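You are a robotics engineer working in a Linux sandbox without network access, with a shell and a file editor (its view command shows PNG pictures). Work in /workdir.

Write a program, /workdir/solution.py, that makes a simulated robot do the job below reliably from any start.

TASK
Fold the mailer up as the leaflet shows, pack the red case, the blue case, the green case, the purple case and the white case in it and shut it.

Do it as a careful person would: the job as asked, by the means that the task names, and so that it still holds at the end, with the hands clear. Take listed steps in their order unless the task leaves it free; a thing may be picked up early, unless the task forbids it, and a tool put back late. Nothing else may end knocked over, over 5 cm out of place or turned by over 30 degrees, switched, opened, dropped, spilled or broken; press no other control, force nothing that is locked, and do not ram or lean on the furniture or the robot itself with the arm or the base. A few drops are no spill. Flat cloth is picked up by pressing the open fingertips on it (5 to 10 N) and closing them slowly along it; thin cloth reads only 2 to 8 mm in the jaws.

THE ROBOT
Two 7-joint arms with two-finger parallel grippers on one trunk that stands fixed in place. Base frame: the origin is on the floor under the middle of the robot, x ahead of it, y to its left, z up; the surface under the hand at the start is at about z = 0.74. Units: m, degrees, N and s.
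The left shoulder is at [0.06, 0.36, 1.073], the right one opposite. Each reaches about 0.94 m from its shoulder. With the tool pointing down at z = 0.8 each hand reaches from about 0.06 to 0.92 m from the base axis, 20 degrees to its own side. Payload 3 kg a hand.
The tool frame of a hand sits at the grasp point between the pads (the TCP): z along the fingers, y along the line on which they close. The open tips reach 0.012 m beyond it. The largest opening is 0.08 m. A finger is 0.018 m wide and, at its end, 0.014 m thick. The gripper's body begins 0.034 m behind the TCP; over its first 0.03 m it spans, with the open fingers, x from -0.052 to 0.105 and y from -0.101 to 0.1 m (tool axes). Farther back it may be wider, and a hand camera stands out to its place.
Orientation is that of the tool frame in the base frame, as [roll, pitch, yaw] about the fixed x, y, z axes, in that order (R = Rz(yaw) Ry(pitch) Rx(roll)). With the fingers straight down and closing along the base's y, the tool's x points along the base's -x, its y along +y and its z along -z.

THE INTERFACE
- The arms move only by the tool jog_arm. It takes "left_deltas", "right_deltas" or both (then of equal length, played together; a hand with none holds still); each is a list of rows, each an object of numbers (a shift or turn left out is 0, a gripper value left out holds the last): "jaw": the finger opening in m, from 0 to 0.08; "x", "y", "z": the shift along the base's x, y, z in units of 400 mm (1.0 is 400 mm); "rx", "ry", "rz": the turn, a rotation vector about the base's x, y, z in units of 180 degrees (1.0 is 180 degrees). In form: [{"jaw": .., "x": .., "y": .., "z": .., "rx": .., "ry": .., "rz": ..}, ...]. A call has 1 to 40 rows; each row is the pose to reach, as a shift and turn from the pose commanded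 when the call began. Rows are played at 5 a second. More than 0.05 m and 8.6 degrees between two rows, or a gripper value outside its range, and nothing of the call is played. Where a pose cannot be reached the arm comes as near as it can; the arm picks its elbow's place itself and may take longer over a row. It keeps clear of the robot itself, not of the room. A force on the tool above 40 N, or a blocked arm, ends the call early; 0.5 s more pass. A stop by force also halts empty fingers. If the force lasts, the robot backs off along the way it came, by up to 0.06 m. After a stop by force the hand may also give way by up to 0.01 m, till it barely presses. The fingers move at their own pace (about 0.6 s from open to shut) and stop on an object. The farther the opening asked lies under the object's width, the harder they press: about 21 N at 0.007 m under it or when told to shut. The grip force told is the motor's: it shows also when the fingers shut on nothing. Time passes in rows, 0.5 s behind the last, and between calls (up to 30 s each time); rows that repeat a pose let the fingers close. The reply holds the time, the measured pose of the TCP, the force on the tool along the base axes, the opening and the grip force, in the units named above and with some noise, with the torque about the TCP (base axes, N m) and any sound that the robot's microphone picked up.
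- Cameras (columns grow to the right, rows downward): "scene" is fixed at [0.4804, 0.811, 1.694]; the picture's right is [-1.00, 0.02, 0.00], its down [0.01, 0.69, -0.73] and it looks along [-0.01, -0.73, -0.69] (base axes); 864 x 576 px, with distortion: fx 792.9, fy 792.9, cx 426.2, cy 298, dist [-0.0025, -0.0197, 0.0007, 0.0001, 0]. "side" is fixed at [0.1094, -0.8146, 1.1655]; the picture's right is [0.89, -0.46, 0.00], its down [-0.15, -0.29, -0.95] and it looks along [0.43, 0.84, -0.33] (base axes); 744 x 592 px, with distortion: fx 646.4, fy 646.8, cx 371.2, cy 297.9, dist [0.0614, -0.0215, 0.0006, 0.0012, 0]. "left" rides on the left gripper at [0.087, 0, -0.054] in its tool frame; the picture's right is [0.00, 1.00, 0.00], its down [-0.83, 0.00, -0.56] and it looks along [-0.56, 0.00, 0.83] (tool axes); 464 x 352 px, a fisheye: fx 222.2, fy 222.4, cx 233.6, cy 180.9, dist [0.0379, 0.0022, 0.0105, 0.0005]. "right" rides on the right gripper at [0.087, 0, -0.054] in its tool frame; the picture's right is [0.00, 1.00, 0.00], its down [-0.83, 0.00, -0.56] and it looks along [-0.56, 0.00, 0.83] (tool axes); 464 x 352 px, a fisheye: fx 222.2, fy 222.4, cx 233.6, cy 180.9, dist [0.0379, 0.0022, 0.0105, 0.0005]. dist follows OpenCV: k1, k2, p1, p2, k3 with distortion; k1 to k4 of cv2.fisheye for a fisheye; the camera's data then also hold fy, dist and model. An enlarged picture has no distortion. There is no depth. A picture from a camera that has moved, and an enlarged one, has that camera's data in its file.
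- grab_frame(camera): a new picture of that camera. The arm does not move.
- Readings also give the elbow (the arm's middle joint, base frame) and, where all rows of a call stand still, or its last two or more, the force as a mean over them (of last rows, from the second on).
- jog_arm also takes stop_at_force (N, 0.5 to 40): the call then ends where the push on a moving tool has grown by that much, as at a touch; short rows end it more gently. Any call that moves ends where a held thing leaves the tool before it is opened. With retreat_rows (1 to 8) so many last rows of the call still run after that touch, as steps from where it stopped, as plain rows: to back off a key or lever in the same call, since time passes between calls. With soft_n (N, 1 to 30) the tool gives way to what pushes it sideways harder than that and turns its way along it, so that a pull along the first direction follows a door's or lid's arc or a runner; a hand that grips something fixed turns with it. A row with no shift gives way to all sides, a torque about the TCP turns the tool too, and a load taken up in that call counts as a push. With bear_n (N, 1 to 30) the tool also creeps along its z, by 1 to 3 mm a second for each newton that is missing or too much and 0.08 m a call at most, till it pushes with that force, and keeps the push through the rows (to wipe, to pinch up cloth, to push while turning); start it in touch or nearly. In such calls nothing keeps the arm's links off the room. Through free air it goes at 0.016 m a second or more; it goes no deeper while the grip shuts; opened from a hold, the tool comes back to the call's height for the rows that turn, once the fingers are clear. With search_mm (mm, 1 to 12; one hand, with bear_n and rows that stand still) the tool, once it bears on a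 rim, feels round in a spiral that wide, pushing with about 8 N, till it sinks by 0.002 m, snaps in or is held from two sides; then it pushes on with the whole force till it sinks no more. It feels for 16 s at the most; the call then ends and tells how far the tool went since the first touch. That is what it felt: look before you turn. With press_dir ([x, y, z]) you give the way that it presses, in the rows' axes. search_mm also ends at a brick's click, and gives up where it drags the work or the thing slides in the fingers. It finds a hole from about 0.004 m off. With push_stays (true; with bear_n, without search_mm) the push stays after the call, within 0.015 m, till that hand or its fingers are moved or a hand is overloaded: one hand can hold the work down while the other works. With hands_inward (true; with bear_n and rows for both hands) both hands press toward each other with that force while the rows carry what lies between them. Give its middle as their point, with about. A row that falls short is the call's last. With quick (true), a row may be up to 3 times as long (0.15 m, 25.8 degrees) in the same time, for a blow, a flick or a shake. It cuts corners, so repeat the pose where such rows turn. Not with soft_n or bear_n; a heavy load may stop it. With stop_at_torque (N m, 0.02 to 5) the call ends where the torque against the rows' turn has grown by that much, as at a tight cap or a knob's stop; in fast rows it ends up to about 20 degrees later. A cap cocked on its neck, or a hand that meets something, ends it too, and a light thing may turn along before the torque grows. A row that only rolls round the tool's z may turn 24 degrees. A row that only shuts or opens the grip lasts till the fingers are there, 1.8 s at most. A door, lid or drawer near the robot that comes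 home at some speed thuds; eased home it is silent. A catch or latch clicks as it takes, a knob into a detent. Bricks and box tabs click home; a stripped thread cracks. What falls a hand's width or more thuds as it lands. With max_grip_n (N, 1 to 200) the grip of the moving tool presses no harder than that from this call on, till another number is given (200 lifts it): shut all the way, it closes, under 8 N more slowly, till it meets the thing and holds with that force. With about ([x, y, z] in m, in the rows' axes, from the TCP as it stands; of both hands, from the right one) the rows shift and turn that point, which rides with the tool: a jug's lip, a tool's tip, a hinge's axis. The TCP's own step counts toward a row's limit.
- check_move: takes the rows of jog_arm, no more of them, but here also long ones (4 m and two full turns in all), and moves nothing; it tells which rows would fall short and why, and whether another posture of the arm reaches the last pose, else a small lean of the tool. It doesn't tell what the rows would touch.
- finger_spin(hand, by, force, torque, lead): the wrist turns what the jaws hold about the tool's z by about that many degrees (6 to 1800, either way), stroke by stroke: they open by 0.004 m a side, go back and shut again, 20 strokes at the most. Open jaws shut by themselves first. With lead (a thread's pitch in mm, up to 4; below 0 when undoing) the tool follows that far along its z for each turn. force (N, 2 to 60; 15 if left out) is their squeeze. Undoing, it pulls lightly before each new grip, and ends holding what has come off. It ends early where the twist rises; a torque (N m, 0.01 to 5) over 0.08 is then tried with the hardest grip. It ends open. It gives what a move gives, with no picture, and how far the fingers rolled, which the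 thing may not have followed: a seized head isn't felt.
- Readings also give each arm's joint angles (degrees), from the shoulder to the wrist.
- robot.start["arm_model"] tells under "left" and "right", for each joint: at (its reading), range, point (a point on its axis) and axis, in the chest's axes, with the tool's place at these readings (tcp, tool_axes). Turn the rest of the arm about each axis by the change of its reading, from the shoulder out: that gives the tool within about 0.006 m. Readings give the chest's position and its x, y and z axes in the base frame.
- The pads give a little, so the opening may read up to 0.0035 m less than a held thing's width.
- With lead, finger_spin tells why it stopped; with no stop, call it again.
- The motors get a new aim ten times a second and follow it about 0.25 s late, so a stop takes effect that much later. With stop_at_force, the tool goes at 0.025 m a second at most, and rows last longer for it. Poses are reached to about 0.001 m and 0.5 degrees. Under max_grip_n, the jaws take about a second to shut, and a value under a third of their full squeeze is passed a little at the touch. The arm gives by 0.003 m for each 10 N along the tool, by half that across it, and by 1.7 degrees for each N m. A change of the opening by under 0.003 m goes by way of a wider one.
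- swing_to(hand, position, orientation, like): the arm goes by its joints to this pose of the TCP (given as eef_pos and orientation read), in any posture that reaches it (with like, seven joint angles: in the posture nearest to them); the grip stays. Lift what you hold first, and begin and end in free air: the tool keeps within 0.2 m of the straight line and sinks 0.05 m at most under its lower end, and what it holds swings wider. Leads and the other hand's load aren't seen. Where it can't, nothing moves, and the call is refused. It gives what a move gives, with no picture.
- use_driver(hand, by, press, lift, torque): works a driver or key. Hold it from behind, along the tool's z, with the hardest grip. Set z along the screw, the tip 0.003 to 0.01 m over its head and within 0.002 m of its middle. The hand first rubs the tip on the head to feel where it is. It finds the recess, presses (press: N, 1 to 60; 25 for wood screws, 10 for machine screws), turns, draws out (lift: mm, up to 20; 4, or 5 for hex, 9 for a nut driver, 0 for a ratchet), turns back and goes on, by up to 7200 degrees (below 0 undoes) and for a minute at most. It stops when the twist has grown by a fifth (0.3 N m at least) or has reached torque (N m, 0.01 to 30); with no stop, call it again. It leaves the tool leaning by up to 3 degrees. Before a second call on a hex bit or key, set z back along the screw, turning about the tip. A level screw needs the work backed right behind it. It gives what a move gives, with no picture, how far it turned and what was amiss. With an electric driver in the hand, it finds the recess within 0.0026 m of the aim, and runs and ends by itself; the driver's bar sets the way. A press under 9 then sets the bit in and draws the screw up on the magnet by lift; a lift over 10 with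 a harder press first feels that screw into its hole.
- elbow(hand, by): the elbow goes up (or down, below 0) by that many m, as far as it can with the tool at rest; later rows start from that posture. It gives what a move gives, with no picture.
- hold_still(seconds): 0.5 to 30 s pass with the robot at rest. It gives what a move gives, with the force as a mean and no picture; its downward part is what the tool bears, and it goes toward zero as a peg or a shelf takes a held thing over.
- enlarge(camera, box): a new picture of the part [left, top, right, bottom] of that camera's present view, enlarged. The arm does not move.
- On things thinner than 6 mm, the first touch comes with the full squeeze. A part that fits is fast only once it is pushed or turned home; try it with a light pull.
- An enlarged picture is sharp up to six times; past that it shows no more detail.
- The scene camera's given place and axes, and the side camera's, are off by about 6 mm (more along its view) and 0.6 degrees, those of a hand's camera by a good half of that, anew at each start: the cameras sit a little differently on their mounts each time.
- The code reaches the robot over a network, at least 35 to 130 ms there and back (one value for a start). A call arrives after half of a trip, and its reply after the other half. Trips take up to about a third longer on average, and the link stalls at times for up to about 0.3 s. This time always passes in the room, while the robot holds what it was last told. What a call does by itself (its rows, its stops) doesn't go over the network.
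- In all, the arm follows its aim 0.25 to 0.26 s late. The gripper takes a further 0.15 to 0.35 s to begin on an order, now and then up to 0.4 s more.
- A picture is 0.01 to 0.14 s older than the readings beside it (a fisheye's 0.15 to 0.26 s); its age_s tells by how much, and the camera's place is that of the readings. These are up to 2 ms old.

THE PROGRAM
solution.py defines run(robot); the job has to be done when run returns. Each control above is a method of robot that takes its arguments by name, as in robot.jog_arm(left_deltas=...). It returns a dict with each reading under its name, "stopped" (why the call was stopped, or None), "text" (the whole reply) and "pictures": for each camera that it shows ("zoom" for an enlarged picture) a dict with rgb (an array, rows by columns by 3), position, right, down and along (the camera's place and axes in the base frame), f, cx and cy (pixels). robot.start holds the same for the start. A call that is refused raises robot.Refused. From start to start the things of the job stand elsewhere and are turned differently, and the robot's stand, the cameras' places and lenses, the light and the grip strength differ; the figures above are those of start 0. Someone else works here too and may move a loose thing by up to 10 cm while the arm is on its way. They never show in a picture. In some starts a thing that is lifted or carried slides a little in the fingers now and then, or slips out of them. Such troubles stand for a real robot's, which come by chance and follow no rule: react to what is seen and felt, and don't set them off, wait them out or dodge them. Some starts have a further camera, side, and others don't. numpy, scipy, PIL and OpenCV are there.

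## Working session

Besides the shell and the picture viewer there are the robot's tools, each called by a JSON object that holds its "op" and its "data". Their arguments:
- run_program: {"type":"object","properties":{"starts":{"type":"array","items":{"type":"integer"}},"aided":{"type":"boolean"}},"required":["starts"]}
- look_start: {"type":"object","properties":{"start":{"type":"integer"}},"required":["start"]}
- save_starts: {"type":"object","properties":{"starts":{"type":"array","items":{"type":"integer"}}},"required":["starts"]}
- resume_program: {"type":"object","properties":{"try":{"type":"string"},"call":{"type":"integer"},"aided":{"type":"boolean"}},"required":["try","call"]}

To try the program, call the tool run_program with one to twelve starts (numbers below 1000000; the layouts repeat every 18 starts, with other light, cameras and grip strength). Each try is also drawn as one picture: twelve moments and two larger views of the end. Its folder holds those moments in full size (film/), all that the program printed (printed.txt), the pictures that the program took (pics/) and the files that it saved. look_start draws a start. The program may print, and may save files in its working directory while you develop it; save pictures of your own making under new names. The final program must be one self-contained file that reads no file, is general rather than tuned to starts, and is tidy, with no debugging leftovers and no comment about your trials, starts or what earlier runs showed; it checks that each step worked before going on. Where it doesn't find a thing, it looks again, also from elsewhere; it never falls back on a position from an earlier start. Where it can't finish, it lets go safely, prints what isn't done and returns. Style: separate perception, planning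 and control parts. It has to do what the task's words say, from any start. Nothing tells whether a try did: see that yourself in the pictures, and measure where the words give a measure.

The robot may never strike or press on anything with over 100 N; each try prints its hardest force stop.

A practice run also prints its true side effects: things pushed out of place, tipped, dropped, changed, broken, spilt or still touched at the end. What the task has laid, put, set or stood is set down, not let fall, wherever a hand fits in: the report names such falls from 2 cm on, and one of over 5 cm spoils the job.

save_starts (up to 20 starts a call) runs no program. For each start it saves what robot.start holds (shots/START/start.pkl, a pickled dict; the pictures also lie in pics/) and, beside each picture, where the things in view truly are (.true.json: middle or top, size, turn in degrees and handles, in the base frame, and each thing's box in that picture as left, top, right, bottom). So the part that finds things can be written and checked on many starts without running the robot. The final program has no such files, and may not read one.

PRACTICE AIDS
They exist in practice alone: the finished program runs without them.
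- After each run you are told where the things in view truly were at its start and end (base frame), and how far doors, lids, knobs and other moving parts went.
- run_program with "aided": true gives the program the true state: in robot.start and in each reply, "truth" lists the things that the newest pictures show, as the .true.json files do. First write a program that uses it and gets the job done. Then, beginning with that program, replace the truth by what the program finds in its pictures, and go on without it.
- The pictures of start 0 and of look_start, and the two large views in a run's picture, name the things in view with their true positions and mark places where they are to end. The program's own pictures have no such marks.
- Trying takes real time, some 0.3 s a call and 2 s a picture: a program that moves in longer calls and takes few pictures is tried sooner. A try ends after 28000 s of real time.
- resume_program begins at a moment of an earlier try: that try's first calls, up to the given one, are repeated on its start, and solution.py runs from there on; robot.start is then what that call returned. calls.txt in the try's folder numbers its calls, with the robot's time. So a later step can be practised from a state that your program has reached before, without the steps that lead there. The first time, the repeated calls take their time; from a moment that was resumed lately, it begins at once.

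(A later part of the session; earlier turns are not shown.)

{"op": "run_program", "data": {"starts": [158,159,160,161,162,163,165,166,167,175,183,187]}}

```text
start 158: the program ran to its end; ended at 812 s after 348 calls; force stops 0; side effects: none; picture: runs/123_start158/film.png
truly, at the start (base frame, m): mailer middle [0.522, -0.089, 0.741], turned -92.0 degrees; red case middle [0.618, 0.11, 0.753], turned -34.0 degrees; mailer inside top [0.523, -0.089, 0.743], turned -92.0 degrees; blue case middle [0.728, 0.083, 0.753], turned -55.0 degrees; green case middle [0.456, 0.107, 0.753], turned -135.0 degrees; purple case middle [0.665, -0.279, 0.753], turned 9.0 degrees; white case middle [0.505, -0.34, 0.753], turned 123.0 degrees; mailer right side middle [0.518, -0.204, 0.741], turned to 0.0 degrees (shut 90.0, open 0.0); mailer right front ear middle [0.442, -0.201, 0.741], turned to 0.0 degrees (shut 90.0, open 0.0); mailer right back ear middle [0.592, -0.206, 0.741], turned to 0.0 degrees (shut 90.0, open 0.0); wooden cloth tray middle [0.564, -0.47, 0.76], turned -90.0 degrees; claw ring pattern middle [0.561, 0.337, 0.766], turned -99.0 degrees; claw ring pattern middle [0.561, 0.379, 0.766], turned -87.0 degrees; mailer left side middle [0.526, 0.026, 0.741], turned to 0.0 degrees (shut 90.0, open 0.0); mailer right lid wing middle [0.666, -0.199, 0.741], turned to 0.0 degrees (shut 90.0, open 0.0); mailer left front ear middle [0.45, 0.028, 0.741], turned to 0.0 degrees (shut 90.0, open 0.0)
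truly, at the end (base frame, m): mailer middle [0.448, -0.098, 0.741], turned -88.0 degrees; red case middle [0.471, -0.051, 0.756], turned 92.0 degrees; mailer inside top [0.45, -0.098, 0.743], turned -88.0 degrees; blue case middle [0.426, -0.054, 0.756], turned -88.0 degrees; green case middle [0.478, -0.145, 0.756], turned -178.0 degrees; purple case middle [0.431, -0.145, 0.756], turned -89.0 degrees; white case middle [0.454, -0.101, 0.756], turned -88.0 degrees; claw ring pattern middle [0.561, 0.337, 0.766], turned -99.0 degrees; claw ring pattern middle [0.561, 0.379, 0.766], turned -87.0 degrees; claw ring pattern middle [0.561, 0.421, 0.766], turned -95.0 degrees; mailer right lid wing middle [0.457, -0.189, 0.763], turned to 93.6 degrees (shut 90.0, open 0.0); mailer right side middle [0.451, -0.194, 0.76], turned to 90.3 degrees (shut 90.0, open 0.0); mailer right back ear middle [0.504, -0.172, 0.76], turned to 89.2 degrees (shut 90.0, open 0.0); drilled block middle [0.584, 0.4, 0.747], turned -90.0 degrees; claw ring pattern middle [0.561, 0.463, 0.766], turned -83.0 degrees; casting flask middle [0.734, 0.33, 0.816], turned 90.0 degrees
truly, parts that move: mailer right side turns from 90 (shut) to 0 (open) degrees: 0 at the start, 0 to 157.3 on the way, 90.3 at the end; mailer right front ear turns from 90 (shut) to 0 (open) degrees: 0 at the start, -68.7 to 148 on the way, 89.5 at the end; mailer right back ear turns from 90 (shut) to 0 (open) degrees: 0 at the start, -68.7 to 161.6 on the way, 89.2 at the end; mailer left side turns from 90 (shut) to 0 (open) degrees: 0 at the start, 0 to 157.5 on the way, 90.3 at the end; mailer right lid wing turns from 90 (shut) to 0 (open) degrees: 0 at the start, 0 to 159.5 on the way, 93.6 at the end; mailer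 left front ear turns from 90 (shut) to 0 (open) degrees: 0 at the start, -69.4 to 147 on the way, 89.5 at the end; mailer back wall turns from 90 (shut) to 0 (open) degrees: -0 at the start, -4.3 to 90.9 on the way, 86.3 at the end; mailer lid turns from 90 (shut) to 0 (open) degrees: -0 at the start, -0.9 to 96.2 on the way, 96.2 at the end
The mailer is folded, packed and shut.

start 159: the program ran to its end; ended at 937 s after 415 calls; force stops 0; side effects: none; picture: runs/123_start159/film.png
truly, at the start (base frame, m): mailer middle [0.48, 0.108, 0.741], turned -108.0 degrees; red case middle [0.689, 0.217, 0.753], turned -117.0 degrees; mailer inside top [0.481, 0.108, 0.743], turned -108.0 degrees; blue case middle [0.541, 0.282, 0.753], turned -23.0 degrees; green case middle [0.722, 0.283, 0.753], turned 107.0 degrees; purple case middle [0.738, -0.173, 0.753], turned -35.0 degrees; white case middle [0.658, -0.157, 0.753], turned 106.0 degrees; mailer right lid wing middle [0.589, -0.037, 0.741], turned to 0.0 degrees (shut 90.0, open 0.0); claw ring pattern middle [0.561, 0.487, 0.766], turned -99.0 degrees; mailer right back ear middle [0.516, -0.024, 0.741], turned to 0.0 degrees (shut 90.0, open 0.0); claw ring pattern middle [0.561, 0.529, 0.766], turned -87.0 degrees; casting flask middle [0.734, 0.48, 0.816], turned 90.0 degrees; mailer lid flap middle [0.681, 0.044, 0.741], turned to 0.0 degrees (shut 90.0, open 0.0); mailer lid middle [0.618, 0.064, 0.741], turned to -0.0 degrees (shut 90.0, open 0.0); mailer leaflet middle [0.883, -0.013, 0.873], turned -88.0 degrees; claw ring pattern middle [0.561, 0.571, 0.766], turned -95.0 degrees
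truly, at the end (base frame, m): mailer middle [0.429, 0.056, 0.741], turned -92.0 degrees; red case middle [0.455, 0.103, 0.756], turned -2.0 degrees; mailer inside top [0.43, 0.056, 0.743], turned -92.0 degrees; blue case middle [0.409, 0.104, 0.756], turned 88.0 degrees; green case middle [0.454, 0.009, 0.756], turned 87.0 degrees; purple case middle [0.409, 0.011, 0.756], turned -2.0 degrees; white case middle [0.432, 0.058, 0.756], turned 178.0 degrees; wooden cloth tray middle [0.564, -0.32, 0.76], turned -90.0 degrees; mailer left lid wing middle [0.438, 0.147, 0.763], turned to 94.1 degrees (shut 90.0, open 0.0); mailer left side middle [0.432, 0.152, 0.76], turned to 91.9 degrees (shut 90.0, open 0.0); mailer left back ear middle [0.485, 0.129, 0.759], turned to 89.3 degrees (shut 90.0, open 0.0); claw ring pattern middle [0.561, 0.487, 0.766], turned -99.0 degrees; mailer left front ear middle [0.378, 0.131, 0.759], turned to 89.5 degrees (shut 90.0, open 0.0); claw ring pattern middle [0.561, 0.529, 0.766], turned -87.0 degrees; mailer lid middle [0.436, 0.056, 0.776], turned to 96.0 degrees (shut 90.0, open 0.0); casting flask middle [0.734, 0.48, 0.816], turned 90.0 degrees
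truly, parts that move: mailer right lid wing turns from 90 (shut) to 0 (open) degrees: 0 at the start, 0 to 159.6 on the way, 94.2 at the end; mailer right back ear turns from 90 (shut) to 0 (open) degrees: 0 at the start, -69.8 to 153.8 on the way, 89.3 at the end; mailer lid flap turns from 90 (shut) to 0 (open) degrees: 0 at the start, 0 to 113.6 on the way, 83.1 at the end; mailer lid turns from 90 (shut) to 0 (open) degrees: -0 at the start, -1.4 to 96.1 on the way, 96 at the end; mailer left back ear turns from 90 (shut) to 0 (open) degrees: 0 at the start, -68.6 to 155.3 on the way, 89.3 at the end; mailer back wall turns from 90 (shut) to 0 (open) degrees: -0 at the start, -0.2 to 90.9 on the way, 86.2 at the end; mailer left lid wing turns from 90 (shut) to 0 (open) degrees: 0 at the start, 0 to 159.3 on the way, 94.1 at the end; mailer left side turns from 90 (shut) to 0 (open) degrees: 0 at the start, 0 to 157.2 on the way, 91.9 at the end
Looking again: a pose was out of reach
Looking again: stopped in row 21 (left hand): the held thing left the tool; the commanded pose is now the measured one
The mailer is folded, packed and shut.

start 160: the program ran to its end; ended at 830 s after 367 calls; force stops 0; side effects: none; picture: runs/123_start160/film.png
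truly, at the start (base frame, m): mailer middle [0.587, 0.114, 0.741], turned -110.0 degrees; red case middle [0.63, 0.307, 0.753], turned -150.0 degrees; mailer inside top [0.588, 0.113, 0.743], turned -110.0 degrees; blue case middle [0.557, 0.306, 0.753], turned -52.0 degrees; green case middle [0.817, 0.286, 0.753], turned -79.0 degrees; purple case middle [0.726, -0.136, 0.753], turned 71.0 degrees; white case middle [0.83, -0.117, 0.753], turned 29.0 degrees; wooden cloth tray middle [0.664, -0.27, 0.76], turned -90.0 degrees; mailer right lid wing middle [0.69, -0.035, 0.741], turned to 0.0 degrees (shut 90.0, open 0.0); mailer right back ear middle [0.618, -0.02, 0.741], turned to 0.0 degrees (shut 90.0, open 0.0); mailer left front ear middle [0.554, 0.247, 0.741], turned to 0.0 degrees (shut 90.0, open 0.0); mailer inner wall middle [0.475, 0.153, 0.741], turned to -0.0 degrees (shut 90.0, open 0.0); mailer wall top middle [0.495, 0.146, 0.741], turned to -0.0 degrees (shut 90.0, open 0.0); mailer right side middle [0.548, 0.005, 0.741], turned to 0.0 degrees (shut 90.0, open 0.0); mailer front wall middle [0.516, 0.139, 0.741], turned to -0.0 degrees (shut 90.0, open 0.0); mailer left side middle [0.625, 0.222, 0.741], turned to 0.0 degrees (shut 90.0, open 0.0)
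truly, at the end (base frame, m): mailer middle [0.549, 0.1, 0.741], turned -91.0 degrees; red case middle [0.574, 0.145, 0.756], turned -180.0 degrees; mailer inside top [0.551, 0.1, 0.743], turned -91.0 degrees; blue case middle [0.529, 0.146, 0.756], turned -90.0 degrees; green case middle [0.575, 0.052, 0.756], turned -91.0 degrees; purple case middle [0.529, 0.053, 0.756], turned -1.0 degrees; white case middle [0.553, 0.099, 0.756], turned 179.0 degrees; mailer left lid wing middle [0.556, 0.191, 0.763], turned to 91.8 degrees (shut 90.0, open 0.0); mailer left side middle [0.551, 0.196, 0.76], turned to 90.4 degrees (shut 90.0, open 0.0); mailer left front ear middle [0.497, 0.174, 0.76], turned to 89.5 degrees (shut 90.0, open 0.0); mailer left back ear middle [0.604, 0.174, 0.76], turned to 89.2 degrees (shut 90.0, open 0.0); mailer wall top middle [0.496, 0.101, 0.779], turned to 81.1 degrees (shut 90.0, open 0.0); wooden cloth tray middle [0.664, -0.27, 0.76], turned -90.0 degrees; mailer lid middle [0.557, 0.1, 0.777], turned to 95.9 degrees (shut 90.0, open 0.0); mailer inner wall middle [0.5, 0.1, 0.761], turned to 97.7 degrees (shut 90.0, open 0.0); mailer lid flap middle [0.504, 0.1, 0.76], turned to 83.2 degrees (shut 90.0, open 0.0)
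truly, parts that move: mailer right lid wing turns from 90 (shut) to 0 (open) degrees: 0 at the start, 0 to 156.2 on the way, 92 at the end; mailer right back ear turns from 90 (shut) to 0 (open) degrees: 0 at the start, -68.7 to 156.3 on the way, 89.3 at the end; mailer left front ear turns from 90 (shut) to 0 (open) degrees: 0 at the start, -60.1 to 149.7 on the way, 89.5 at the end; mailer inner wall turns from 90 (shut) to 0 (open) degrees: -0 at the start, -0 to 108.6 on the way, 97.7 at the end; mailer wall top turns from 90 (shut) to 0 (open) degrees: -0 at the start, -0 to 99 on the way, 81.1 at the end; mailer right side turns from 90 (shut) to 0 (open) degrees: 0 at the start, 0 to 157.3 on the way, 91.6 at the end; mailer front wall turns from 90 (shut) to 0 (open) degrees: -0 at the start, -0 to 91.6 on the way, 89.2 at the end; mailer left side turns from 90 (shut) to 0 (open) degrees: 0 at the start, 0 to 154.6 on the way, 90.4 at the end
The mailer is folded, packed and shut.

start 161: the program ran to its end; ended at 872 s after 393 calls; force stops 0; side effects: none; picture: runs/123_start161/film.png
truly, at the start (base frame, m): mailer middle [0.554, 0.025, 0.741], turned -105.0 degrees; red case middle [0.465, 0.237, 0.753], turned 150.0 degrees; mailer inside top [0.556, 0.025, 0.743], turned -105.0 degrees; blue case middle [0.662, 0.213, 0.753], turned 30.0 degrees; green case middle [0.826, 0.091, 0.753], turned 2.0 degrees; purple case middle [0.524, -0.152, 0.753], turned -89.0 degrees; white case middle [0.697, -0.232, 0.753], turned -113.0 degrees; wooden cloth tray middle [0.614, -0.37, 0.76], turned -90.0 degrees; mailer left front ear middle [0.511, 0.156, 0.741], turned to 0.0 degrees (shut 90.0, open 0.0); mailer right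 back ear middle [0.597, -0.105, 0.741], turned to 0.0 degrees (shut 90.0, open 0.0); claw ring pattern middle [0.611, 0.437, 0.766], turned -99.0 degrees; mailer left side middle [0.584, 0.136, 0.741], turned to 0.0 degrees (shut 90.0, open 0.0); mailer right lid wing middle [0.67, -0.115, 0.741], turned to 0.0 degrees (shut 90.0, open 0.0); mailer right side middle [0.525, -0.086, 0.741], turned to 0.0 degrees (shut 90.0, open 0.0); claw ring pattern middle [0.611, 0.479, 0.766], turned -87.0 degrees; mailer left back ear middle [0.656, 0.117, 0.741], turned to 0.0 degrees (shut 90.0, open 0.0)
truly, at the end (base frame, m): mailer middle [0.496, 0.0, 0.741], turned -87.0 degrees; red case middle [0.475, 0.044, 0.756], turned 93.0 degrees; mailer inside top [0.498, 0.0, 0.743], turned -87.0 degrees; blue case middle [0.519, 0.047, 0.756], turned 94.0 degrees; green case middle [0.525, -0.045, 0.756], turned 2.0 degrees; purple case middle [0.483, -0.048, 0.756], turned -87.0 degrees; white case middle [0.502, 0.0, 0.756], turned -88.0 degrees; wooden cloth tray middle [0.614, -0.37, 0.76], turned -90.0 degrees; claw ring pattern middle [0.611, 0.437, 0.766], turned -99.0 degrees; claw ring pattern middle [0.611, 0.479, 0.766], turned -87.0 degrees; mailer right side middle [0.501, -0.096, 0.76], turned to 90.4 degrees (shut 90.0, open 0.0); mailer right lid wing middle [0.506, -0.091, 0.763], turned to 93.0 degrees (shut 90.0, open 0.0); mailer left side middle [0.491, 0.096, 0.76], turned to 90.5 degrees (shut 90.0, open 0.0); mailer left lid wing middle [0.497, 0.091, 0.763], turned to 95.1 degrees (shut 90.0, open 0.0); mailer left back ear middle [0.545, 0.078, 0.76], turned to 89.2 degrees (shut 90.0, open 0.0); mailer right front ear middle [0.446, -0.076, 0.76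], turned to 89.5 degrees (shut 90.0, open 0.0)
truly, parts that move: mailer left front ear turns from 90 (shut) to 0 (open) degrees: 0 at the start, -70.8 to 149.2 on the way, 89.5 at the end; mailer right back ear turns from 90 (shut) to 0 (open) degrees: 0 at the start, -68.1 to 155.4 on the way, 89.2 at the end; mailer left side turns from 90 (shut) to 0 (open) degrees: 0 at the start, 0 to 157.9 on the way, 90.5 at the end; mailer right lid wing turns from 90 (shut) to 0 (open) degrees: 0 at the start, 0 to 156.6 on the way, 93 at the end; mailer right side turns from 90 (shut) to 0 (open) degrees: 0 at the start, 0 to 157.1 on the way, 90.4 at the end; mailer left back ear turns from 90 (shut) to 0 (open) degrees: 0 at the start, -70.8 to 149.9 on the way, 89.2 at the end; mailer front wall turns from 90 (shut) to 0 (open) degrees: -0 at the start, -0.1 to 91.6 on the way, 89.3 at the end; mailer back wall turns from 90 (shut) to 0 (open) degrees: -0 at the start, -0.3 to 90.7 on the way, 86.2 at the end
Looking again: the finger slipped over the edge of the card
Looking again: the finger slipped over the edge of the card
The mailer is folded, packed and shut.

start 162: the program ran to its end; ended at 842 s after 379 calls; force stops 0; side effects: none; picture: runs/123_start162/film.png
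truly, at the start (base frame, m): mailer middle [0.489, -0.114, 0.741], turned -69.0 degrees; red case middle [0.492, 0.09, 0.753], turned -16.0 degrees; mailer inside top [0.49, -0.113, 0.743], turned -69.0 degrees; blue case middle [0.728, 0.063, 0.753], turned -87.0 degrees; green case middle [0.41, 0.102, 0.753], turned -126.0 degrees; purple case middle [0.701, -0.251, 0.753], turned 151.0 degrees; white case middle [0.586, -0.291, 0.753], turned -14.0 degrees; mailer right front ear middle [0.459, -0.248, 0.741], turned to 0.0 degrees (shut 90.0, open 0.0); mailer right side middle [0.53, -0.222, 0.741], turned to 0.0 degrees (shut 90.0, open 0.0); mailer right back ear middle [0.599, -0.194, 0.741], turned to 0.0 degrees (shut 90.0, open 0.0); mailer left lid wing middle [0.589, 0.037, 0.741], turned to 0.0 degrees (shut 90.0, open 0.0); mailer front wall middle [0.418, -0.141, 0.741], turned to -0.0 degrees (shut 90.0, open 0.0); mailer wall top middle [0.398, -0.149, 0.741], turned to -0.0 degrees (shut 90.0, open 0.0); mailer inner wall middle [0.378, -0.157, 0.741], turned to -0.0 degrees (shut 90.0, open 0.0); wooden cloth tray middle [0.564, -0.42, 0.76], turned -90.0 degrees; mailer left back ear middle [0.517, 0.02, 0.741], turned to 0.0 degrees (shut 90.0, open 0.0)
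truly, at the end (base frame, m): mailer middle [0.445, -0.069, 0.741], turned -89.0 degrees; red case middle [0.469, -0.023, 0.756], turned 91.0 degrees; mailer inside top [0.446, -0.069, 0.743], turned -89.0 degrees; blue case middle [0.47, -0.117, 0.756], turned 91.0 degrees; green case middle [0.423, -0.021, 0.756], turned 2.0 degrees; purple case middle [0.424, -0.116, 0.756], turned 90.0 degrees; white case middle [0.449, -0.07, 0.756], turned 1.0 degrees; claw ring pattern middle [0.561, 0.387, 0.766], turned -99.0 degrees; claw ring pattern middle [0.561, 0.429, 0.766], turned -87.0 degrees; mailer right lid wing middle [0.452, -0.16, 0.763], turned to 93.6 degrees (shut 90.0, open 0.0); mailer right side middle [0.446, -0.165, 0.76], turned to 90.5 degrees (shut 90.0, open 0.0); wooden cloth tray middle [0.564, -0.42, 0.76], turned -90.0 degrees; mailer right back ear middle [0.499, -0.143, 0.76], turned to 89.2 degrees (shut 90.0, open 0.0); claw ring pattern middle [0.561, 0.471, 0.766], turned -95.0 degrees; casting flask middle [0.734, 0.38, 0.816], turned 90.0 degrees; mailer right front ear middle [0.392, -0.143, 0.76], turned to 89.5 degrees (shut 90.0, open 0.0)
truly, parts that move: mailer right front ear turns from 90 (shut) to 0 (open) degrees: 0 at the start, -66.1 to 146.3 on the way, 89.5 at the end; mailer right side turns from 90 (shut) to 0 (open) degrees: 0 at the start, 0 to 156.5 on the way, 90.5 at the end; mailer right back ear turns from 90 (shut) to 0 (open) degrees: 0 at the start, -66.1 to 164.2 on the way, 89.2 at the end; mailer left lid wing turns from 90 (shut) to 0 (open) degrees: 0 at the start, -0.1 to 161.6 on the way, 95.2 at the end; mailer front wall turns from 90 (shut) to 0 (open) degrees: -0 at the start, -0 to 91.5 on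 the way, 89.3 at the end; mailer wall top turns from 90 (shut) to 0 (open) degrees: -0 at the start, -0 to 99 on the way, 80.5 at the end; mailer inner wall turns from 90 (shut) to 0 (open) degrees: -0 at the start, -0 to 109.5 on the way, 98.3 at the end; mailer left back ear turns from 90 (shut) to 0 (open) degrees: 0 at the start, -71.3 to 154.3 on the way, 89.3 at the end
Looking again: the fingers did not close on the case alone
The mailer is folded, packed and shut.

start 163: the program ran to its end; ended at 799 s after 357 calls; force stops 0; side effects: none; picture: runs/123_start163/film.png
truly, at the start (base frame, m): mailer middle [0.562, 0.04, 0.741], turned -105.0 degrees; red case middle [0.412, 0.189, 0.753], turned -14.0 degrees; mailer inside top [0.564, 0.04, 0.743], turned -105.0 degrees; blue case middle [0.744, 0.205, 0.753], turned -24.0 degrees; green case middle [0.631, 0.214, 0.753], turned -130.0 degrees; purple case middle [0.65, -0.189, 0.753], turned 41.0 degrees; white case middle [0.568, -0.203, 0.753], turned -154.0 degrees; mailer right side middle [0.533, -0.071, 0.741], turned to 0.0 degrees (shut 90.0, open 0.0); mailer right back ear middle [0.605, -0.09, 0.741], turned to 0.0 degrees (shut 90.0, open 0.0); wooden cloth tray middle [0.564, -0.37, 0.76], turned -90.0 degrees; mailer right front ear middle [0.459, -0.051, 0.741], turned to 0.0 degrees (shut 90.0, open 0.0); claw ring pattern middle [0.561, 0.437, 0.766], turned -99.0 degrees; mailer left front ear middle [0.518, 0.171, 0.741], turned to 0.0 degrees (shut 90.0, open 0.0); mailer right lid wing middle [0.678, -0.099, 0.741], turned to 0.0 degrees (shut 90.0, open 0.0); mailer left side middle [0.591, 0.152, 0.741], turned to 0.0 degrees (shut 90.0, open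 0.0); casting flask middle [0.734, 0.43, 0.816], turned 90.0 degrees
truly, at the end (base frame, m): mailer middle [0.441, -0.001, 0.741], turned -87.0 degrees; red case middle [0.421, 0.043, 0.756], turned 3.0 degrees; mailer inside top [0.443, -0.001, 0.743], turned -87.0 degrees; blue case middle [0.467, 0.046, 0.756], turned 3.0 degrees; green case middle [0.471, -0.047, 0.756], turned -178.0 degrees; purple case middle [0.427, -0.048, 0.756], turned -88.0 degrees; white case middle [0.446, 0.0, 0.756], turned -177.0 degrees; wooden cloth tray middle [0.564, -0.37, 0.76], turned -90.0 degrees; claw ring pattern middle [0.561, 0.437, 0.766], turned -99.0 degrees; claw ring pattern middle [0.561, 0.479, 0.766], turned -87.0 degrees; casting flask middle [0.734, 0.43, 0.816], turned 90.0 degrees; mailer right lid wing middle [0.451, -0.092, 0.763], turned to 93.0 degrees (shut 90.0, open 0.0); mailer right side middle [0.446, -0.097, 0.76], turned to 90.4 degrees (shut 90.0, open 0.0); mailer left lid wing middle [0.443, 0.09, 0.763], turned to 94.0 degrees (shut 90.0, open 0.0); mailer left side middle [0.437, 0.095, 0.76], turned to 90.7 degrees (shut 90.0, open 0.0); claw ring pattern middle [0.561, 0.521, 0.766], turned -95.0 degrees
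truly, parts that move: mailer right side turns from 90 (shut) to 0 (open) degrees: 0 at the start, -0.1 to 157.3 on the way, 90.4 at the end; mailer right back ear turns from 90 (shut) to 0 (open) degrees: 0 at the start, -68.9 to 162 on the way, 89.2 at the end; mailer right front ear turns from 90 (shut) to 0 (open) degrees: 0 at the start, -68.9 to 146 on the way, 89.5 at the end; mailer left front ear turns from 90 (shut) to 0 (open) degrees: 0 at the start, -68.5 to 149.6 on the way, 89.5 at the end; mailer right lid wing turns from 90 (shut) to 0 (open) degrees: 0 at the start, -0.1 to 158.3 on the way, 93 at the end; mailer left side turns from 90 (shut) to 0 (open) degrees: 0 at the start, 0 to 157.2 on the way, 90.7 at the end; mailer left back ear turns from 90 (shut) to 0 (open) degrees: 0 at the start, -68.4 to 152.7 on the way, 89.2 at the end; mailer front wall turns from 90 (shut) to 0 (open) degrees: -0 at the start, -0 to 91.6 on the way, 89.3 at the end
The mailer is folded, packed and shut.

start 165: the program ran to its end; ended at 869 s after 379 calls; force stops 0; side effects: none; picture: runs/123_start165/film.png
truly, at the start (base frame, m): mailer middle [0.48, 0.032, 0.741], turned 105.0 degrees; red case middle [0.535, 0.22, 0.753], turned 174.0 degrees; mailer inside top [0.478, 0.031, 0.743], turned 105.0 degrees; blue case middle [0.721, 0.057, 0.753], turned -71.0 degrees; green case middle [0.665, 0.14, 0.753], turned 166.0 degrees; purple case middle [0.594, -0.278, 0.753], turned 117.0 degrees; white case middle [0.696, -0.177, 0.753], turned -125.0 degrees; mailer right side middle [0.451, 0.143, 0.741], turned to 0.0 degrees (shut 90.0, open 0.0); mailer right front ear middle [0.524, 0.162, 0.741], turned to 0.0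 degrees (shut 90.0, open 0.0); mailer right back ear middle [0.379, 0.124, 0.741], turned to 0.0 degrees (shut 90.0, open 0.0); mailer left front ear middle [0.582, -0.06, 0.741], turned to -0.0 degrees (shut 90.0, open 0.0); claw ring pattern middle [0.561, 0.387, 0.766], turned -99.0 degrees; mailer left side middle [0.509, -0.08, 0.741], turned to 0.0 degrees (shut 90.0, open 0.0); mailer front wall middle [0.553, 0.051, 0.741], turned to -0.0 degrees (shut 90.0, open 0.0); claw ring pattern middle [0.561, 0.429, 0.766], turned -87.0 degrees; mailer wall top middle [0.574, 0.056, 0.741], turned to -0.0 degrees (shut 90.0, open 0.0)
truly, at the end (base frame, m): mailer middle [0.439, -0.044, 0.741], turned -93.0 degrees; red case middle [0.465, 0.0, 0.756], turned -1.0 degrees; mailer inside top [0.441, -0.044, 0.743], turned -93.0 degrees; blue case middle [0.46, -0.093, 0.756], turned 87.0 degrees; green case middle [0.42, 0.002, 0.756], turned 177.0 degrees; purple case middle [0.416, -0.09, 0.756], turned 177.0 degrees; white case middle [0.444, -0.047, 0.756], turned 177.0 degrees; claw ring pattern middle [0.561, 0.387, 0.766], turned -99.0 degrees; claw ring pattern middle [0.561, 0.429, 0.766], turned -87.0 degrees; wooden cloth tray middle [0.564, -0.42, 0.76], turned -90.0 degrees; claw ring pattern middle [0.561, 0.471, 0.766], turned -95.0 degrees; mailer right lid wing middle [0.44, -0.135, 0.763], turned to 93.4 degrees (shut 90.0, open 0.0); mailer right side middle [0.434, -0.14, 0.76], turned to 90.8 degrees (shut 90.0, open 0.0); mailer right back ear middle [0.489, -0.122, 0.76], turned to 89.2 degrees (shut 90.0, open 0.0); casting flask middle [0.734, 0.38, 0.816], turned 90.0 degrees; drilled block middle [0.584, 0.45, 0.747], turned -90.0 degrees
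truly, parts that move: mailer right side turns from 90 (shut) to 0 (open) degrees: 0 at the start, 0 to 157.1 on the way, 90.8 at the end; mailer right front ear turns from 90 (shut) to 0 (open) degrees: 0 at the start, -68.1 to 150.6 on the way, 89.5 at the end; mailer right back ear turns from 90 (shut) to 0 (open) degrees: 0 at the start, -68.1 to 158.2 on the way, 89.2 at the end; mailer left front ear turns from 90 (shut) to 0 (open) degrees: -0 at the start, -65.6 to 152.6 on the way, 89.5 at the end; mailer left side turns from 90 (shut) to 0 (open) degrees: 0 at the start, 0 to 156.3 on the way, 91.8 at the end; mailer front wall turns from 90 (shut) to 0 (open) degrees: -0 at the start, -0 to 91.7 on the way, 89.3 at the end; mailer wall top turns from 90 (shut) to 0 (open) degrees: -0 at the start, -0.1 to 99.1 on the way, 80.4 at the end; mailer inner wall turns from 90 (shut) to 0 (open) degrees: 0 at the start, 0 to 108.6 on the way, 98.3 at the end
The mailer is folded, packed and shut.

start 166: the program ran to its end; ended at 877 s after 386 calls; force stops 0; side effects: none; picture: runs/123_start166/film.png
truly, at the start (base frame, m): mailer middle [0.547, 0.011, 0.741], turned -76.0 degrees; red case middle [0.559, 0.287, 0.753], turned -109.0 degrees; mailer inside top [0.549, 0.012, 0.743], turned -76.0 degrees; blue case middle [0.748, 0.236, 0.753], turned 63.0 degrees; green case middle [0.633, 0.238, 0.753], turned -141.0 degrees; purple case middle [0.435, -0.18, 0.753], turned -25.0 degrees; white case middle [0.752, -0.123, 0.753], turned 8.0 degrees; mailer right front ear middle [0.501, -0.118, 0.741], turned to 0.0 degrees (shut 90.0, open 0.0); mailer right side middle [0.575, -0.101, 0.741], turned to 0.0 degrees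 (shut 90.0, open 0.0); wooden cloth tray middle [0.564, -0.32, 0.76], turned -90.0 degrees; mailer left back ear middle [0.593, 0.14, 0.741], turned to 0.0 degrees (shut 90.0, open 0.0); mailer left lid wing middle [0.666, 0.148, 0.741], turned to 0.0 degrees (shut 90.0, open 0.0); mailer right back ear middle [0.647, -0.083, 0.741], turned to 0.0 degrees (shut 90.0, open 0.0); mailer left side middle [0.52, 0.123, 0.741], turned to 0.0 degrees (shut 90.0, open 0.0); claw ring pattern middle [0.561, 0.487, 0.766], turned -99.0 degrees; casting flask middle [0.734, 0.48, 0.816], turned 90.0 degrees
truly, at the end (base frame, m): mailer middle [0.443, 0.043, 0.741], turned -90.0 degrees; red case middle [0.472, 0.089, 0.756], turned 0.0 degrees; mailer inside top [0.445, 0.043, 0.743], turned -90.0 degrees; blue case middle [0.427, 0.09, 0.756], turned 90.0 degrees; green case middle [0.47, -0.003, 0.756], turned 180.0 degrees; purple case middle [0.425, -0.003, 0.756], turned -91.0 degrees; white case middle [0.447, 0.044, 0.756], turned 90.0 degrees; wooden cloth tray middle [0.564, -0.32, 0.76], turned -90.0 degrees; mailer left lid wing middle [0.448, 0.134, 0.763], turned to 94.3 degrees (shut 90.0, open 0.0); mailer left side middle [0.442, 0.139, 0.76], turned to 91.8 degrees (shut 90.0, open 0.0); claw ring pattern middle [0.561, 0.487, 0.766], turned -99.0 degrees; mailer left back ear middle [0.496, 0.118, 0.759], turned to 89.3 degrees (shut 90.0, open 0.0); mailer left front ear middle [0.389, 0.116, 0.759], turned to 89.5 degrees (shut 90.0, open 0.0); claw ring pattern middle [0.561, 0.529, 0.766], turned -87.0 degrees; casting flask middle [0.734, 0.48, 0.816], turned 90.0 degrees; mailer lid middle [0.45, 0.043, 0.776], turned to 96.3 degrees (shut 90.0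, open 0.0)
truly, parts that move: mailer right front ear turns from 90 (shut) to 0 (open) degrees: 0 at the start, -66 to 149.7 on the way, 89.5 at the end; mailer right side turns from 90 (shut) to 0 (open) degrees: 0 at the start, 0 to 156.4 on the way, 90.8 at the end; mailer left back ear turns from 90 (shut) to 0 (open) degrees: 0 at the start, -70.2 to 150 on the way, 89.3 at the end; mailer left lid wing turns from 90 (shut) to 0 (open) degrees: 0 at the start, 0 to 160.7 on the way, 94.3 at the end; mailer right back ear turns from 90 (shut) to 0 (open) degrees: 0 at the start, -66 to 152.4 on the way, 89.2 at the end; mailer left side turns from 90 (shut) to 0 (open) degrees: 0 at the start, 0 to 157.8 on the way, 91.8 at the end; mailer back wall turns from 90 (shut) to 0 (open) degrees: -0 at the start, -5.1 to 90.7 on the way, 86.2 at the end; mailer left front ear turns from 90 (shut) to 0 (open) degrees: 0 at the start, -70.3 to 153.5 on the way, 89.5 at the end
The mailer is folded, packed and shut.

start 167: the program ran to its end; ended at 860 s after 380 calls; force stops 0; side effects: none; picture: runs/123_start167/film.png
truly, at the start (base frame, m): mailer middle [0.552, 0.009, 0.741], turned -86.0 degrees; red case middle [0.735, 0.208, 0.753], turned 70.0 degrees; mailer inside top [0.554, 0.009, 0.743], turned -86.0 degrees; blue case middle [0.522, 0.197, 0.753], turned -29.0 degrees; green case middle [0.445, 0.223, 0.753], turned -22.0 degrees; purple case middle [0.451, -0.19, 0.753], turned 71.0 degrees; white case middle [0.516, -0.168, 0.753], turned -169.0 degrees; mailer left front ear middle [0.469, 0.119, 0.741], turned to 0.0 degrees (shut 90.0, open 0.0); mailer left side middle [0.544, 0.124, 0.741], turned to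 0.0 degrees (shut 90.0, open 0.0); wooden cloth tray middle [0.564, -0.32, 0.76], turned -90.0 degrees; mailer left back ear middle [0.619, 0.129, 0.741], turned to 0.0 degrees (shut 90.0, open 0.0); claw ring pattern middle [0.561, 0.487, 0.766], turned -99.0 degrees; mailer front wall middle [0.477, 0.004, 0.741], turned to -0.0 degrees (shut 90.0, open 0.0); mailer wall top middle [0.455, 0.003, 0.741], turned to -0.0 degrees (shut 90.0, open 0.0); mailer inner wall middle [0.434, 0.002, 0.741], turned to -0.0 degrees (shut 90.0, open 0.0); mailer right side middle [0.559, -0.106, 0.741], turned to 0.0 degrees (shut 90.0, open 0.0)
truly, at the end (base frame, m): mailer middle [0.448, 0.042, 0.741], turned -93.0 degrees; red case middle [0.478, 0.088, 0.756], turned 87.0 degrees; mailer inside top [0.449, 0.042, 0.743], turned -93.0 degrees; blue case middle [0.433, 0.09, 0.756], turned 87.0 degrees; green case middle [0.428, -0.003, 0.756], turned -3.0 degrees; purple case middle [0.475, -0.007, 0.756], turned -4.0 degrees; white case middle [0.454, 0.042, 0.756], turned -96.0 degrees; wooden cloth tray middle [0.564, -0.32, 0.76], turned -90.0 degrees; mailer left lid wing middle [0.458, 0.133, 0.763], turned to 93.7 degrees (shut 90.0, open 0.0); mailer left side middle [0.453, 0.138, 0.76], turned to 91.0 degrees (shut 90.0, open 0.0); claw ring pattern middle [0.561, 0.487, 0.766], turned -99.0 degrees; mailer left back ear middle [0.505, 0.114, 0.759], turned to 89.3 degrees (shut 90.0, open 0.0); mailer left front ear middle [0.398, 0.118, 0.759], turned to 89.5 degrees (shut 90.0, open 0.0); claw ring pattern middle [0.561, 0.529, 0.766], turned -87.0 degrees; casting flask middle [0.734, 0.48, 0.816], turned 90.0 degrees; mailer lid middle [0.455, 0.042,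 0.777], turned to 95.8 degrees (shut 90.0, open 0.0)
truly, parts that move: mailer left front ear turns from 90 (shut) to 0 (open) degrees: 0 at the start, -68.4 to 147.7 on the way, 89.5 at the end; mailer left side turns from 90 (shut) to 0 (open) degrees: 0 at the start, 0 to 157.2 on the way, 91 at the end; mailer left back ear turns from 90 (shut) to 0 (open) degrees: 0 at the start, -68.4 to 160.4 on the way, 89.3 at the end; mailer front wall turns from 90 (shut) to 0 (open) degrees: -0 at the start, -0 to 91.6 on the way, 89.2 at the end; mailer wall top turns from 90 (shut) to 0 (open) degrees: -0 at the start, -0 to 99.1 on the way, 81.3 at the end; mailer inner wall turns from 90 (shut) to 0 (open) degrees: -0 at the start, -0 to 109.1 on the way, 97.5 at the end; mailer right side turns from 90 (shut) to 0 (open) degrees: 0 at the start, 0 to 155.3 on the way, 91.8 at the end; mailer right back ear turns from 90 (shut) to 0 (open) degrees: 0 at the start, -62.2 to 154.1 on the way, 89.3 at the end
Looking again: the finger slipped over the edge of the card
The mailer is folded, packed and shut.

start 175: the program ran to its end; ended at 807 s after 360 calls; force stops 0; side effects: none; picture: runs/123_start175/film.png
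truly, at the start (base frame, m): mailer middle [0.659, -0.095, 0.741], turned -107.0 degrees; red case middle [0.594, 0.107, 0.753], turned -44.0 degrees; mailer inside top [0.661, -0.095, 0.743], turned -107.0 degrees; blue case middle [0.77, 0.106, 0.753], turned -120.0 degrees; green case middle [0.7, 0.118, 0.753], turned -161.0 degrees; purple case middle [0.859, -0.291, 0.753], turned -78.0 degrees; white case middle [0.731, -0.323, 0.753], turned -137.0 degrees; mailer left front ear middle [0.62, 0.037, 0.741], turned to 0.0 degrees (shut 90.0, open 0.0); claw ring pattern middle [0.711, 0.337, 0.766], turned -99.0 degrees; mailer right side middle [0.625, -0.205, 0.741], turned to 0.0 degrees (shut 90.0, open 0.0); mailer right front ear middle [0.552, -0.182, 0.741], turned to 0.0 degrees (shut 90.0, open 0.0); mailer right back ear middle [0.696, -0.227, 0.741], turned to 0.0 degrees (shut 90.0, open 0.0); claw ring pattern middle [0.711, 0.379, 0.766], turned -87.0 degrees; wooden cloth tray middle [0.714, -0.47, 0.76], turned -90.0 degrees; mailer left side middle [0.693, 0.015, 0.741], turned to 0.0 degrees (shut 90.0, open 0.0); mailer inner wall middle [0.546, -0.06, 0.741], turned to -0.0 degrees (shut 90.0, open 0.0)
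truly, at the end (base frame, m): mailer middle [0.59, -0.099, 0.741], turned -89.0 degrees; red case middle [0.616, -0.052, 0.756], turned -89.0 degrees; mailer inside top [0.592, -0.099, 0.743], turned -89.0 degrees; blue case middle [0.571, -0.053, 0.756], turned 2.0 degrees; green case middle [0.619, -0.144, 0.756], turned -89.0 degrees; purple case middle [0.575, -0.145, 0.756], turned -179.0 degrees; white case middle [0.595, -0.1, 0.756], turned 1.0 degrees; mailer right front ear middle [0.538, -0.174, 0.76], turned to 89.5 degrees (shut 90.0, open 0.0); mailer right side middle [0.592, -0.196, 0.76], turned to 90.4 degrees (shut 90.0, open 0.0); mailer right lid wing middle [0.597, -0.19, 0.763], turned to 93.2 degrees (shut 90.0, open 0.0); mailer wall top middle [0.537, -0.1, 0.779], turned to 80.8 degrees (shut 90.0, open 0.0); mailer right back ear middle [0.645, -0.174, 0.76], turned to 89.2 degrees (shut 90.0, open 0.0); claw ring pattern middle [0.711, 0.337, 0.766], turned -99.0 degrees; mailer inner wall middle [0.541, -0.1, 0.761], turned to 97.9 degrees (shut 90.0, open 0.0); mailer front wall middle [0.533, -0.1, 0.76], turned to 89.2 degrees (shut 90.0, open 0.0); mailer lid middle [0.598, -0.099, 0.776], turned to 96.4 degrees (shut 90.0, open 0.0)
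truly, parts that move: mailer left front ear turns from 90 (shut) to 0 (open) degrees: 0 at the start, -61.7 to 148 on the way, 89.5 at the end; mailer right side turns from 90 (shut) to 0 (open) degrees: 0 at the start, -0.1 to 156.4 on the way, 90.4 at the end; mailer right front ear turns from 90 (shut) to 0 (open) degrees: 0 at the start, -65.8 to 147.4 on the way, 89.5 at the end; mailer right back ear turns from 90 (shut) to 0 (open) degrees: 0 at the start, -65.8 to 156 on the way, 89.2 at the end; mailer left side turns from 90 (shut) to 0 (open) degrees: 0 at the start, 0 to 155.1 on the way, 90.3 at the end; mailer inner wall turns from 90 (shut) to 0 (open) degrees: -0 at the start, -0 to 109 on the way, 97.9 at the end; mailer front wall turns from 90 (shut) to 0 (open) degrees: -0 at the start, -0 to 91.5 on the way, 89.2 at the end; mailer wall top turns from 90 (shut) to 0 (open) degrees: -0 at the start, -0 to 98.7 on the way, 80.8 at the end
The mailer is folded, packed and shut.

start 183: the program ran to its end; ended at 979 s after 426 calls; force stops 0; side effects: none; picture: runs/123_start183/film.png
truly, at the start (base frame, m): mailer middle [0.48, 0.032, 0.741], turned 105.0 degrees; red case middle [0.535, 0.22, 0.753], turned 174.0 degrees; mailer inside top [0.478, 0.031, 0.743], turned 105.0 degrees; blue case middle [0.721, 0.056, 0.753], turned -71.0 degrees; green case middle [0.665, 0.14, 0.753], turned 166.0 degrees; purple case middle [0.594, -0.279, 0.753], turned 117.0 degrees; white case middle [0.696, -0.177, 0.753], turned -125.0 degrees; claw ring pattern middle [0.561, 0.387, 0.766], turned -99.0 degrees; mailer right front ear middle [0.524, 0.162, 0.741], turned to 0.0 degrees (shut 90.0, open 0.0); claw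 ring pattern middle [0.561, 0.429, 0.766], turned -87.0 degrees; casting flask middle [0.734, 0.38, 0.816], turned 90.0 degrees; mailer right side middle [0.451, 0.143, 0.741], turned to 0.0 degrees (shut 90.0, open 0.0); claw ring pattern middle [0.561, 0.471, 0.766], turned -95.0 degrees; drilled block middle [0.584, 0.45, 0.747], turned -90.0 degrees; mailer inner wall middle [0.595, 0.062, 0.741], turned to 0.0 degrees (shut 90.0, open 0.0); mailer wall top middle [0.574, 0.056, 0.741], turned to -0.0 degrees (shut 90.0, open 0.0)
truly, at the end (base frame, m): mailer middle [0.451, -0.046, 0.741], turned -93.0 degrees; red case middle [0.485, -0.003, 0.756], turned -3.0 degrees; mailer inside top [0.453, -0.046, 0.743], turned -93.0 degrees; blue case middle [0.476, -0.095, 0.756], turned 87.0 degrees; green case middle [0.437, -0.001, 0.756], turned -93.0 degrees; purple case middle [0.432, -0.092, 0.756], turned 176.0 degrees; white case middle [0.457, -0.047, 0.756], turned 176.0 degrees; claw ring pattern middle [0.561, 0.387, 0.766], turned -99.0 degrees; claw ring pattern middle [0.561, 0.429, 0.766], turned -87.0 degrees; wooden cloth tray middle [0.564, -0.42, 0.76], turned -90.0 degrees; claw ring pattern middle [0.561, 0.471, 0.766], turned -95.0 degrees; mailer right lid wing middle [0.451, -0.137, 0.763], turned to 94.6 degrees (shut 90.0, open 0.0); mailer right side middle [0.445, -0.142, 0.76], turned to 90.9 degrees (shut 90.0, open 0.0); mailer right back ear middle [0.5, -0.124, 0.759], turned to 89.2 degrees (shut 90.0, open 0.0); casting flask middle [0.734, 0.38, 0.816], turned 90.0 degrees; drilled block middle [0.584, 0.45, 0.747], turned -90.0 degrees
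truly, parts that move: mailer right front ear turns from 90 (shut) to 0 (open) degrees: 0 at the start, -69 to 149.7 on the way, 89.5 at the end; mailer right side turns from 90 (shut) to 0 (open) degrees: 0 at the start, 0 to 157.3 on the way, 90.9 at the end; mailer inner wall turns from 90 (shut) to 0 (open) degrees: 0 at the start, 0 to 108.3 on the way, 98.7 at the end; mailer wall top turns from 90 (shut) to 0 (open) degrees: -0 at the start, -0.1 to 99.2 on the way, 80 at the end; mailer left front ear turns from 90 (shut) to 0 (open) degrees: -0 at the start, -68.5 to 154.5 on the way, 89.5 at the end; mailer left side turns from 90 (shut) to 0 (open) degrees: 0 at the start, 0 to 157.2 on the way, 92 at the end; mailer front wall turns from 90 (shut) to 0 (open) degrees: -0 at the start, -0 to 91.7 on the way, 89.3 at the end; mailer left back ear turns from 90 (shut) to 0 (open) degrees: 0 at the start, -68.5 to 168.4 on the way, 89.7 at the end
Looking again: something was in the way of the fingers
Looking again: something was in the way of the case
Looking again: something was in the way of the fingers
The mailer is folded, packed and shut.

start 187: the program ran to its end; ended at 942 s after 412 calls; force stops 0; side effects: none; picture: runs/123_start187/film.png
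truly, at the start (base frame, m): mailer middle [0.642, 0.082, 0.741], turned -83.0 degrees; red case middle [0.599, 0.284, 0.753], turned -169.0 degrees; mailer inside top [0.643, 0.082, 0.743], turned -83.0 degrees; blue case middle [0.789, 0.306, 0.753], turned 107.0 degrees; green case middle [0.861, 0.273, 0.753], turned 75.0 degrees; purple case middle [0.737, -0.12, 0.753], turned -52.0 degrees; white case middle [0.659, -0.121, 0.753], turned -176.0 degrees; mailer right side middle [0.655, -0.032, 0.741], turned to 0.0 degrees (shut 90.0, open 0.0); mailer right front ear middle [0.58, -0.041, 0.741], turned to 0.0 degrees (shut 90.0, open 0.0); wooden cloth tray middle [0.714, -0.27, 0.76], turned -90.0 degrees; mailer right back ear middle [0.729, -0.023, 0.741], turned to 0.0 degrees (shut 90.0, open 0.0); mailer right lid wing middle [0.801, -0.005, 0.741], turned to 0.0 degrees (shut 90.0, open 0.0); mailer front wall middle [0.567, 0.073, 0.741], turned to -0.0 degrees (shut 90.0, open 0.0); mailer wall top middle [0.545, 0.071, 0.741], turned to -0.0 degrees (shut 90.0, open 0.0); mailer inner wall middle [0.524, 0.068, 0.741], turned to -0.0 degrees (shut 90.0, open 0.0); mailer back wall middle [0.716, 0.091, 0.741], turned to -0.0 degrees (shut 90.0, open 0.0)
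truly, at the end (base frame, m): mailer middle [0.584, 0.082, 0.741], turned -88.0 degrees; red case middle [0.611, 0.129, 0.756], turned -177.0 degrees; mailer inside top [0.586, 0.082, 0.743], turned -88.0 degrees; blue case middle [0.564, 0.127, 0.756], turned -177.0 degrees; green case middle [0.614, 0.037, 0.756], turned -178.0 degrees; purple case middle [0.57, 0.034, 0.756], turned -88.0 degrees; white case middle [0.59, 0.083, 0.756], turned -178.0 degrees; mailer left side middle [0.58, 0.178, 0.76], turned to 91.6 degrees (shut 90.0, open 0.0); mailer left lid wing middle [0.586, 0.173, 0.763], turned to 93.2 degrees (shut 90.0, open 0.0); mailer left front ear middle [0.528, 0.153, 0.759], turned to 89.5 degrees (shut 90.0, open 0.0); mailer left back ear middle [0.635, 0.159, 0.759], turned to 89.3 degrees (shut 90.0, open 0.0); mailer wall top middle [0.53, 0.08, 0.779], turned to 79.8 degrees (shut 90.0, open 0.0); mailer lid middle [0.591, 0.082, 0.776], turned to 96.3 degrees (shut 90.0, open 0.0); mailer inner wall middle [0.534, 0.08, 0.762], turned to 99.0 degrees (shut 90.0, open 0.0); mailer front wall middle [0.527, 0.08, 0.76], turned to 89.3 degrees (shut 90.0, open 0.0); mailer lid flap middle [0.539, 0.08, 0.76], turned to 82.9 degrees (shut 90.0, open 0.0)
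truly, parts that move: mailer right side turns from 90 (shut) to 0 (open) degrees: 0 at the start, 0 to 155.9 on the way, 91.7 at the end; mailer right front ear turns from 90 (shut) to 0 (open) degrees: 0 at the start, -64.4 to 153.9 on the way, 89.5 at the end; mailer right back ear turns from 90 (shut) to 0 (open) degrees: 0 at the start, -64.3 to 150.3 on the way, 89.3 at the end; mailer right lid wing turns from 90 (shut) to 0 (open) degrees: 0 at the start, 0 to 157.7 on the way, 92.7 at the end; mailer front wall turns from 90 (shut) to 0 (open) degrees: -0 at the start, -0.1 to 91.7 on the way, 89.3 at the end; mailer wall top turns from 90 (shut) to 0 (open) degrees: -0 at the start, -0.5 to 99.3 on the way, 79.8 at the end; mailer inner wall turns from 90 (shut) to 0 (open) degrees: -0 at the start, -0.3 to 109.3 on the way, 99 at the end; mailer back wall turns from 90 (shut) to 0 (open) degrees: -0 at the start, -4.9 to 90.7 on the way, 86.2 at the end
The mailer is folded, packed and shut.
```

```bash
cd /workdir && cmp solution.py dev/final_v6.py && echo same && python3 -m py_compile solution.py && wc -l solution.py && ls runs | grep '^123' && ls runs/123_start183
```

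```text
same
2212 solution.py
123_start158
123_start159
123_start160
123_start161
123_start162
123_start163
123_start165
123_start166
123_start167
123_start175
123_start183
123_start187
calls.txt
film
film.png
pics
printed.txt
solution.py
```

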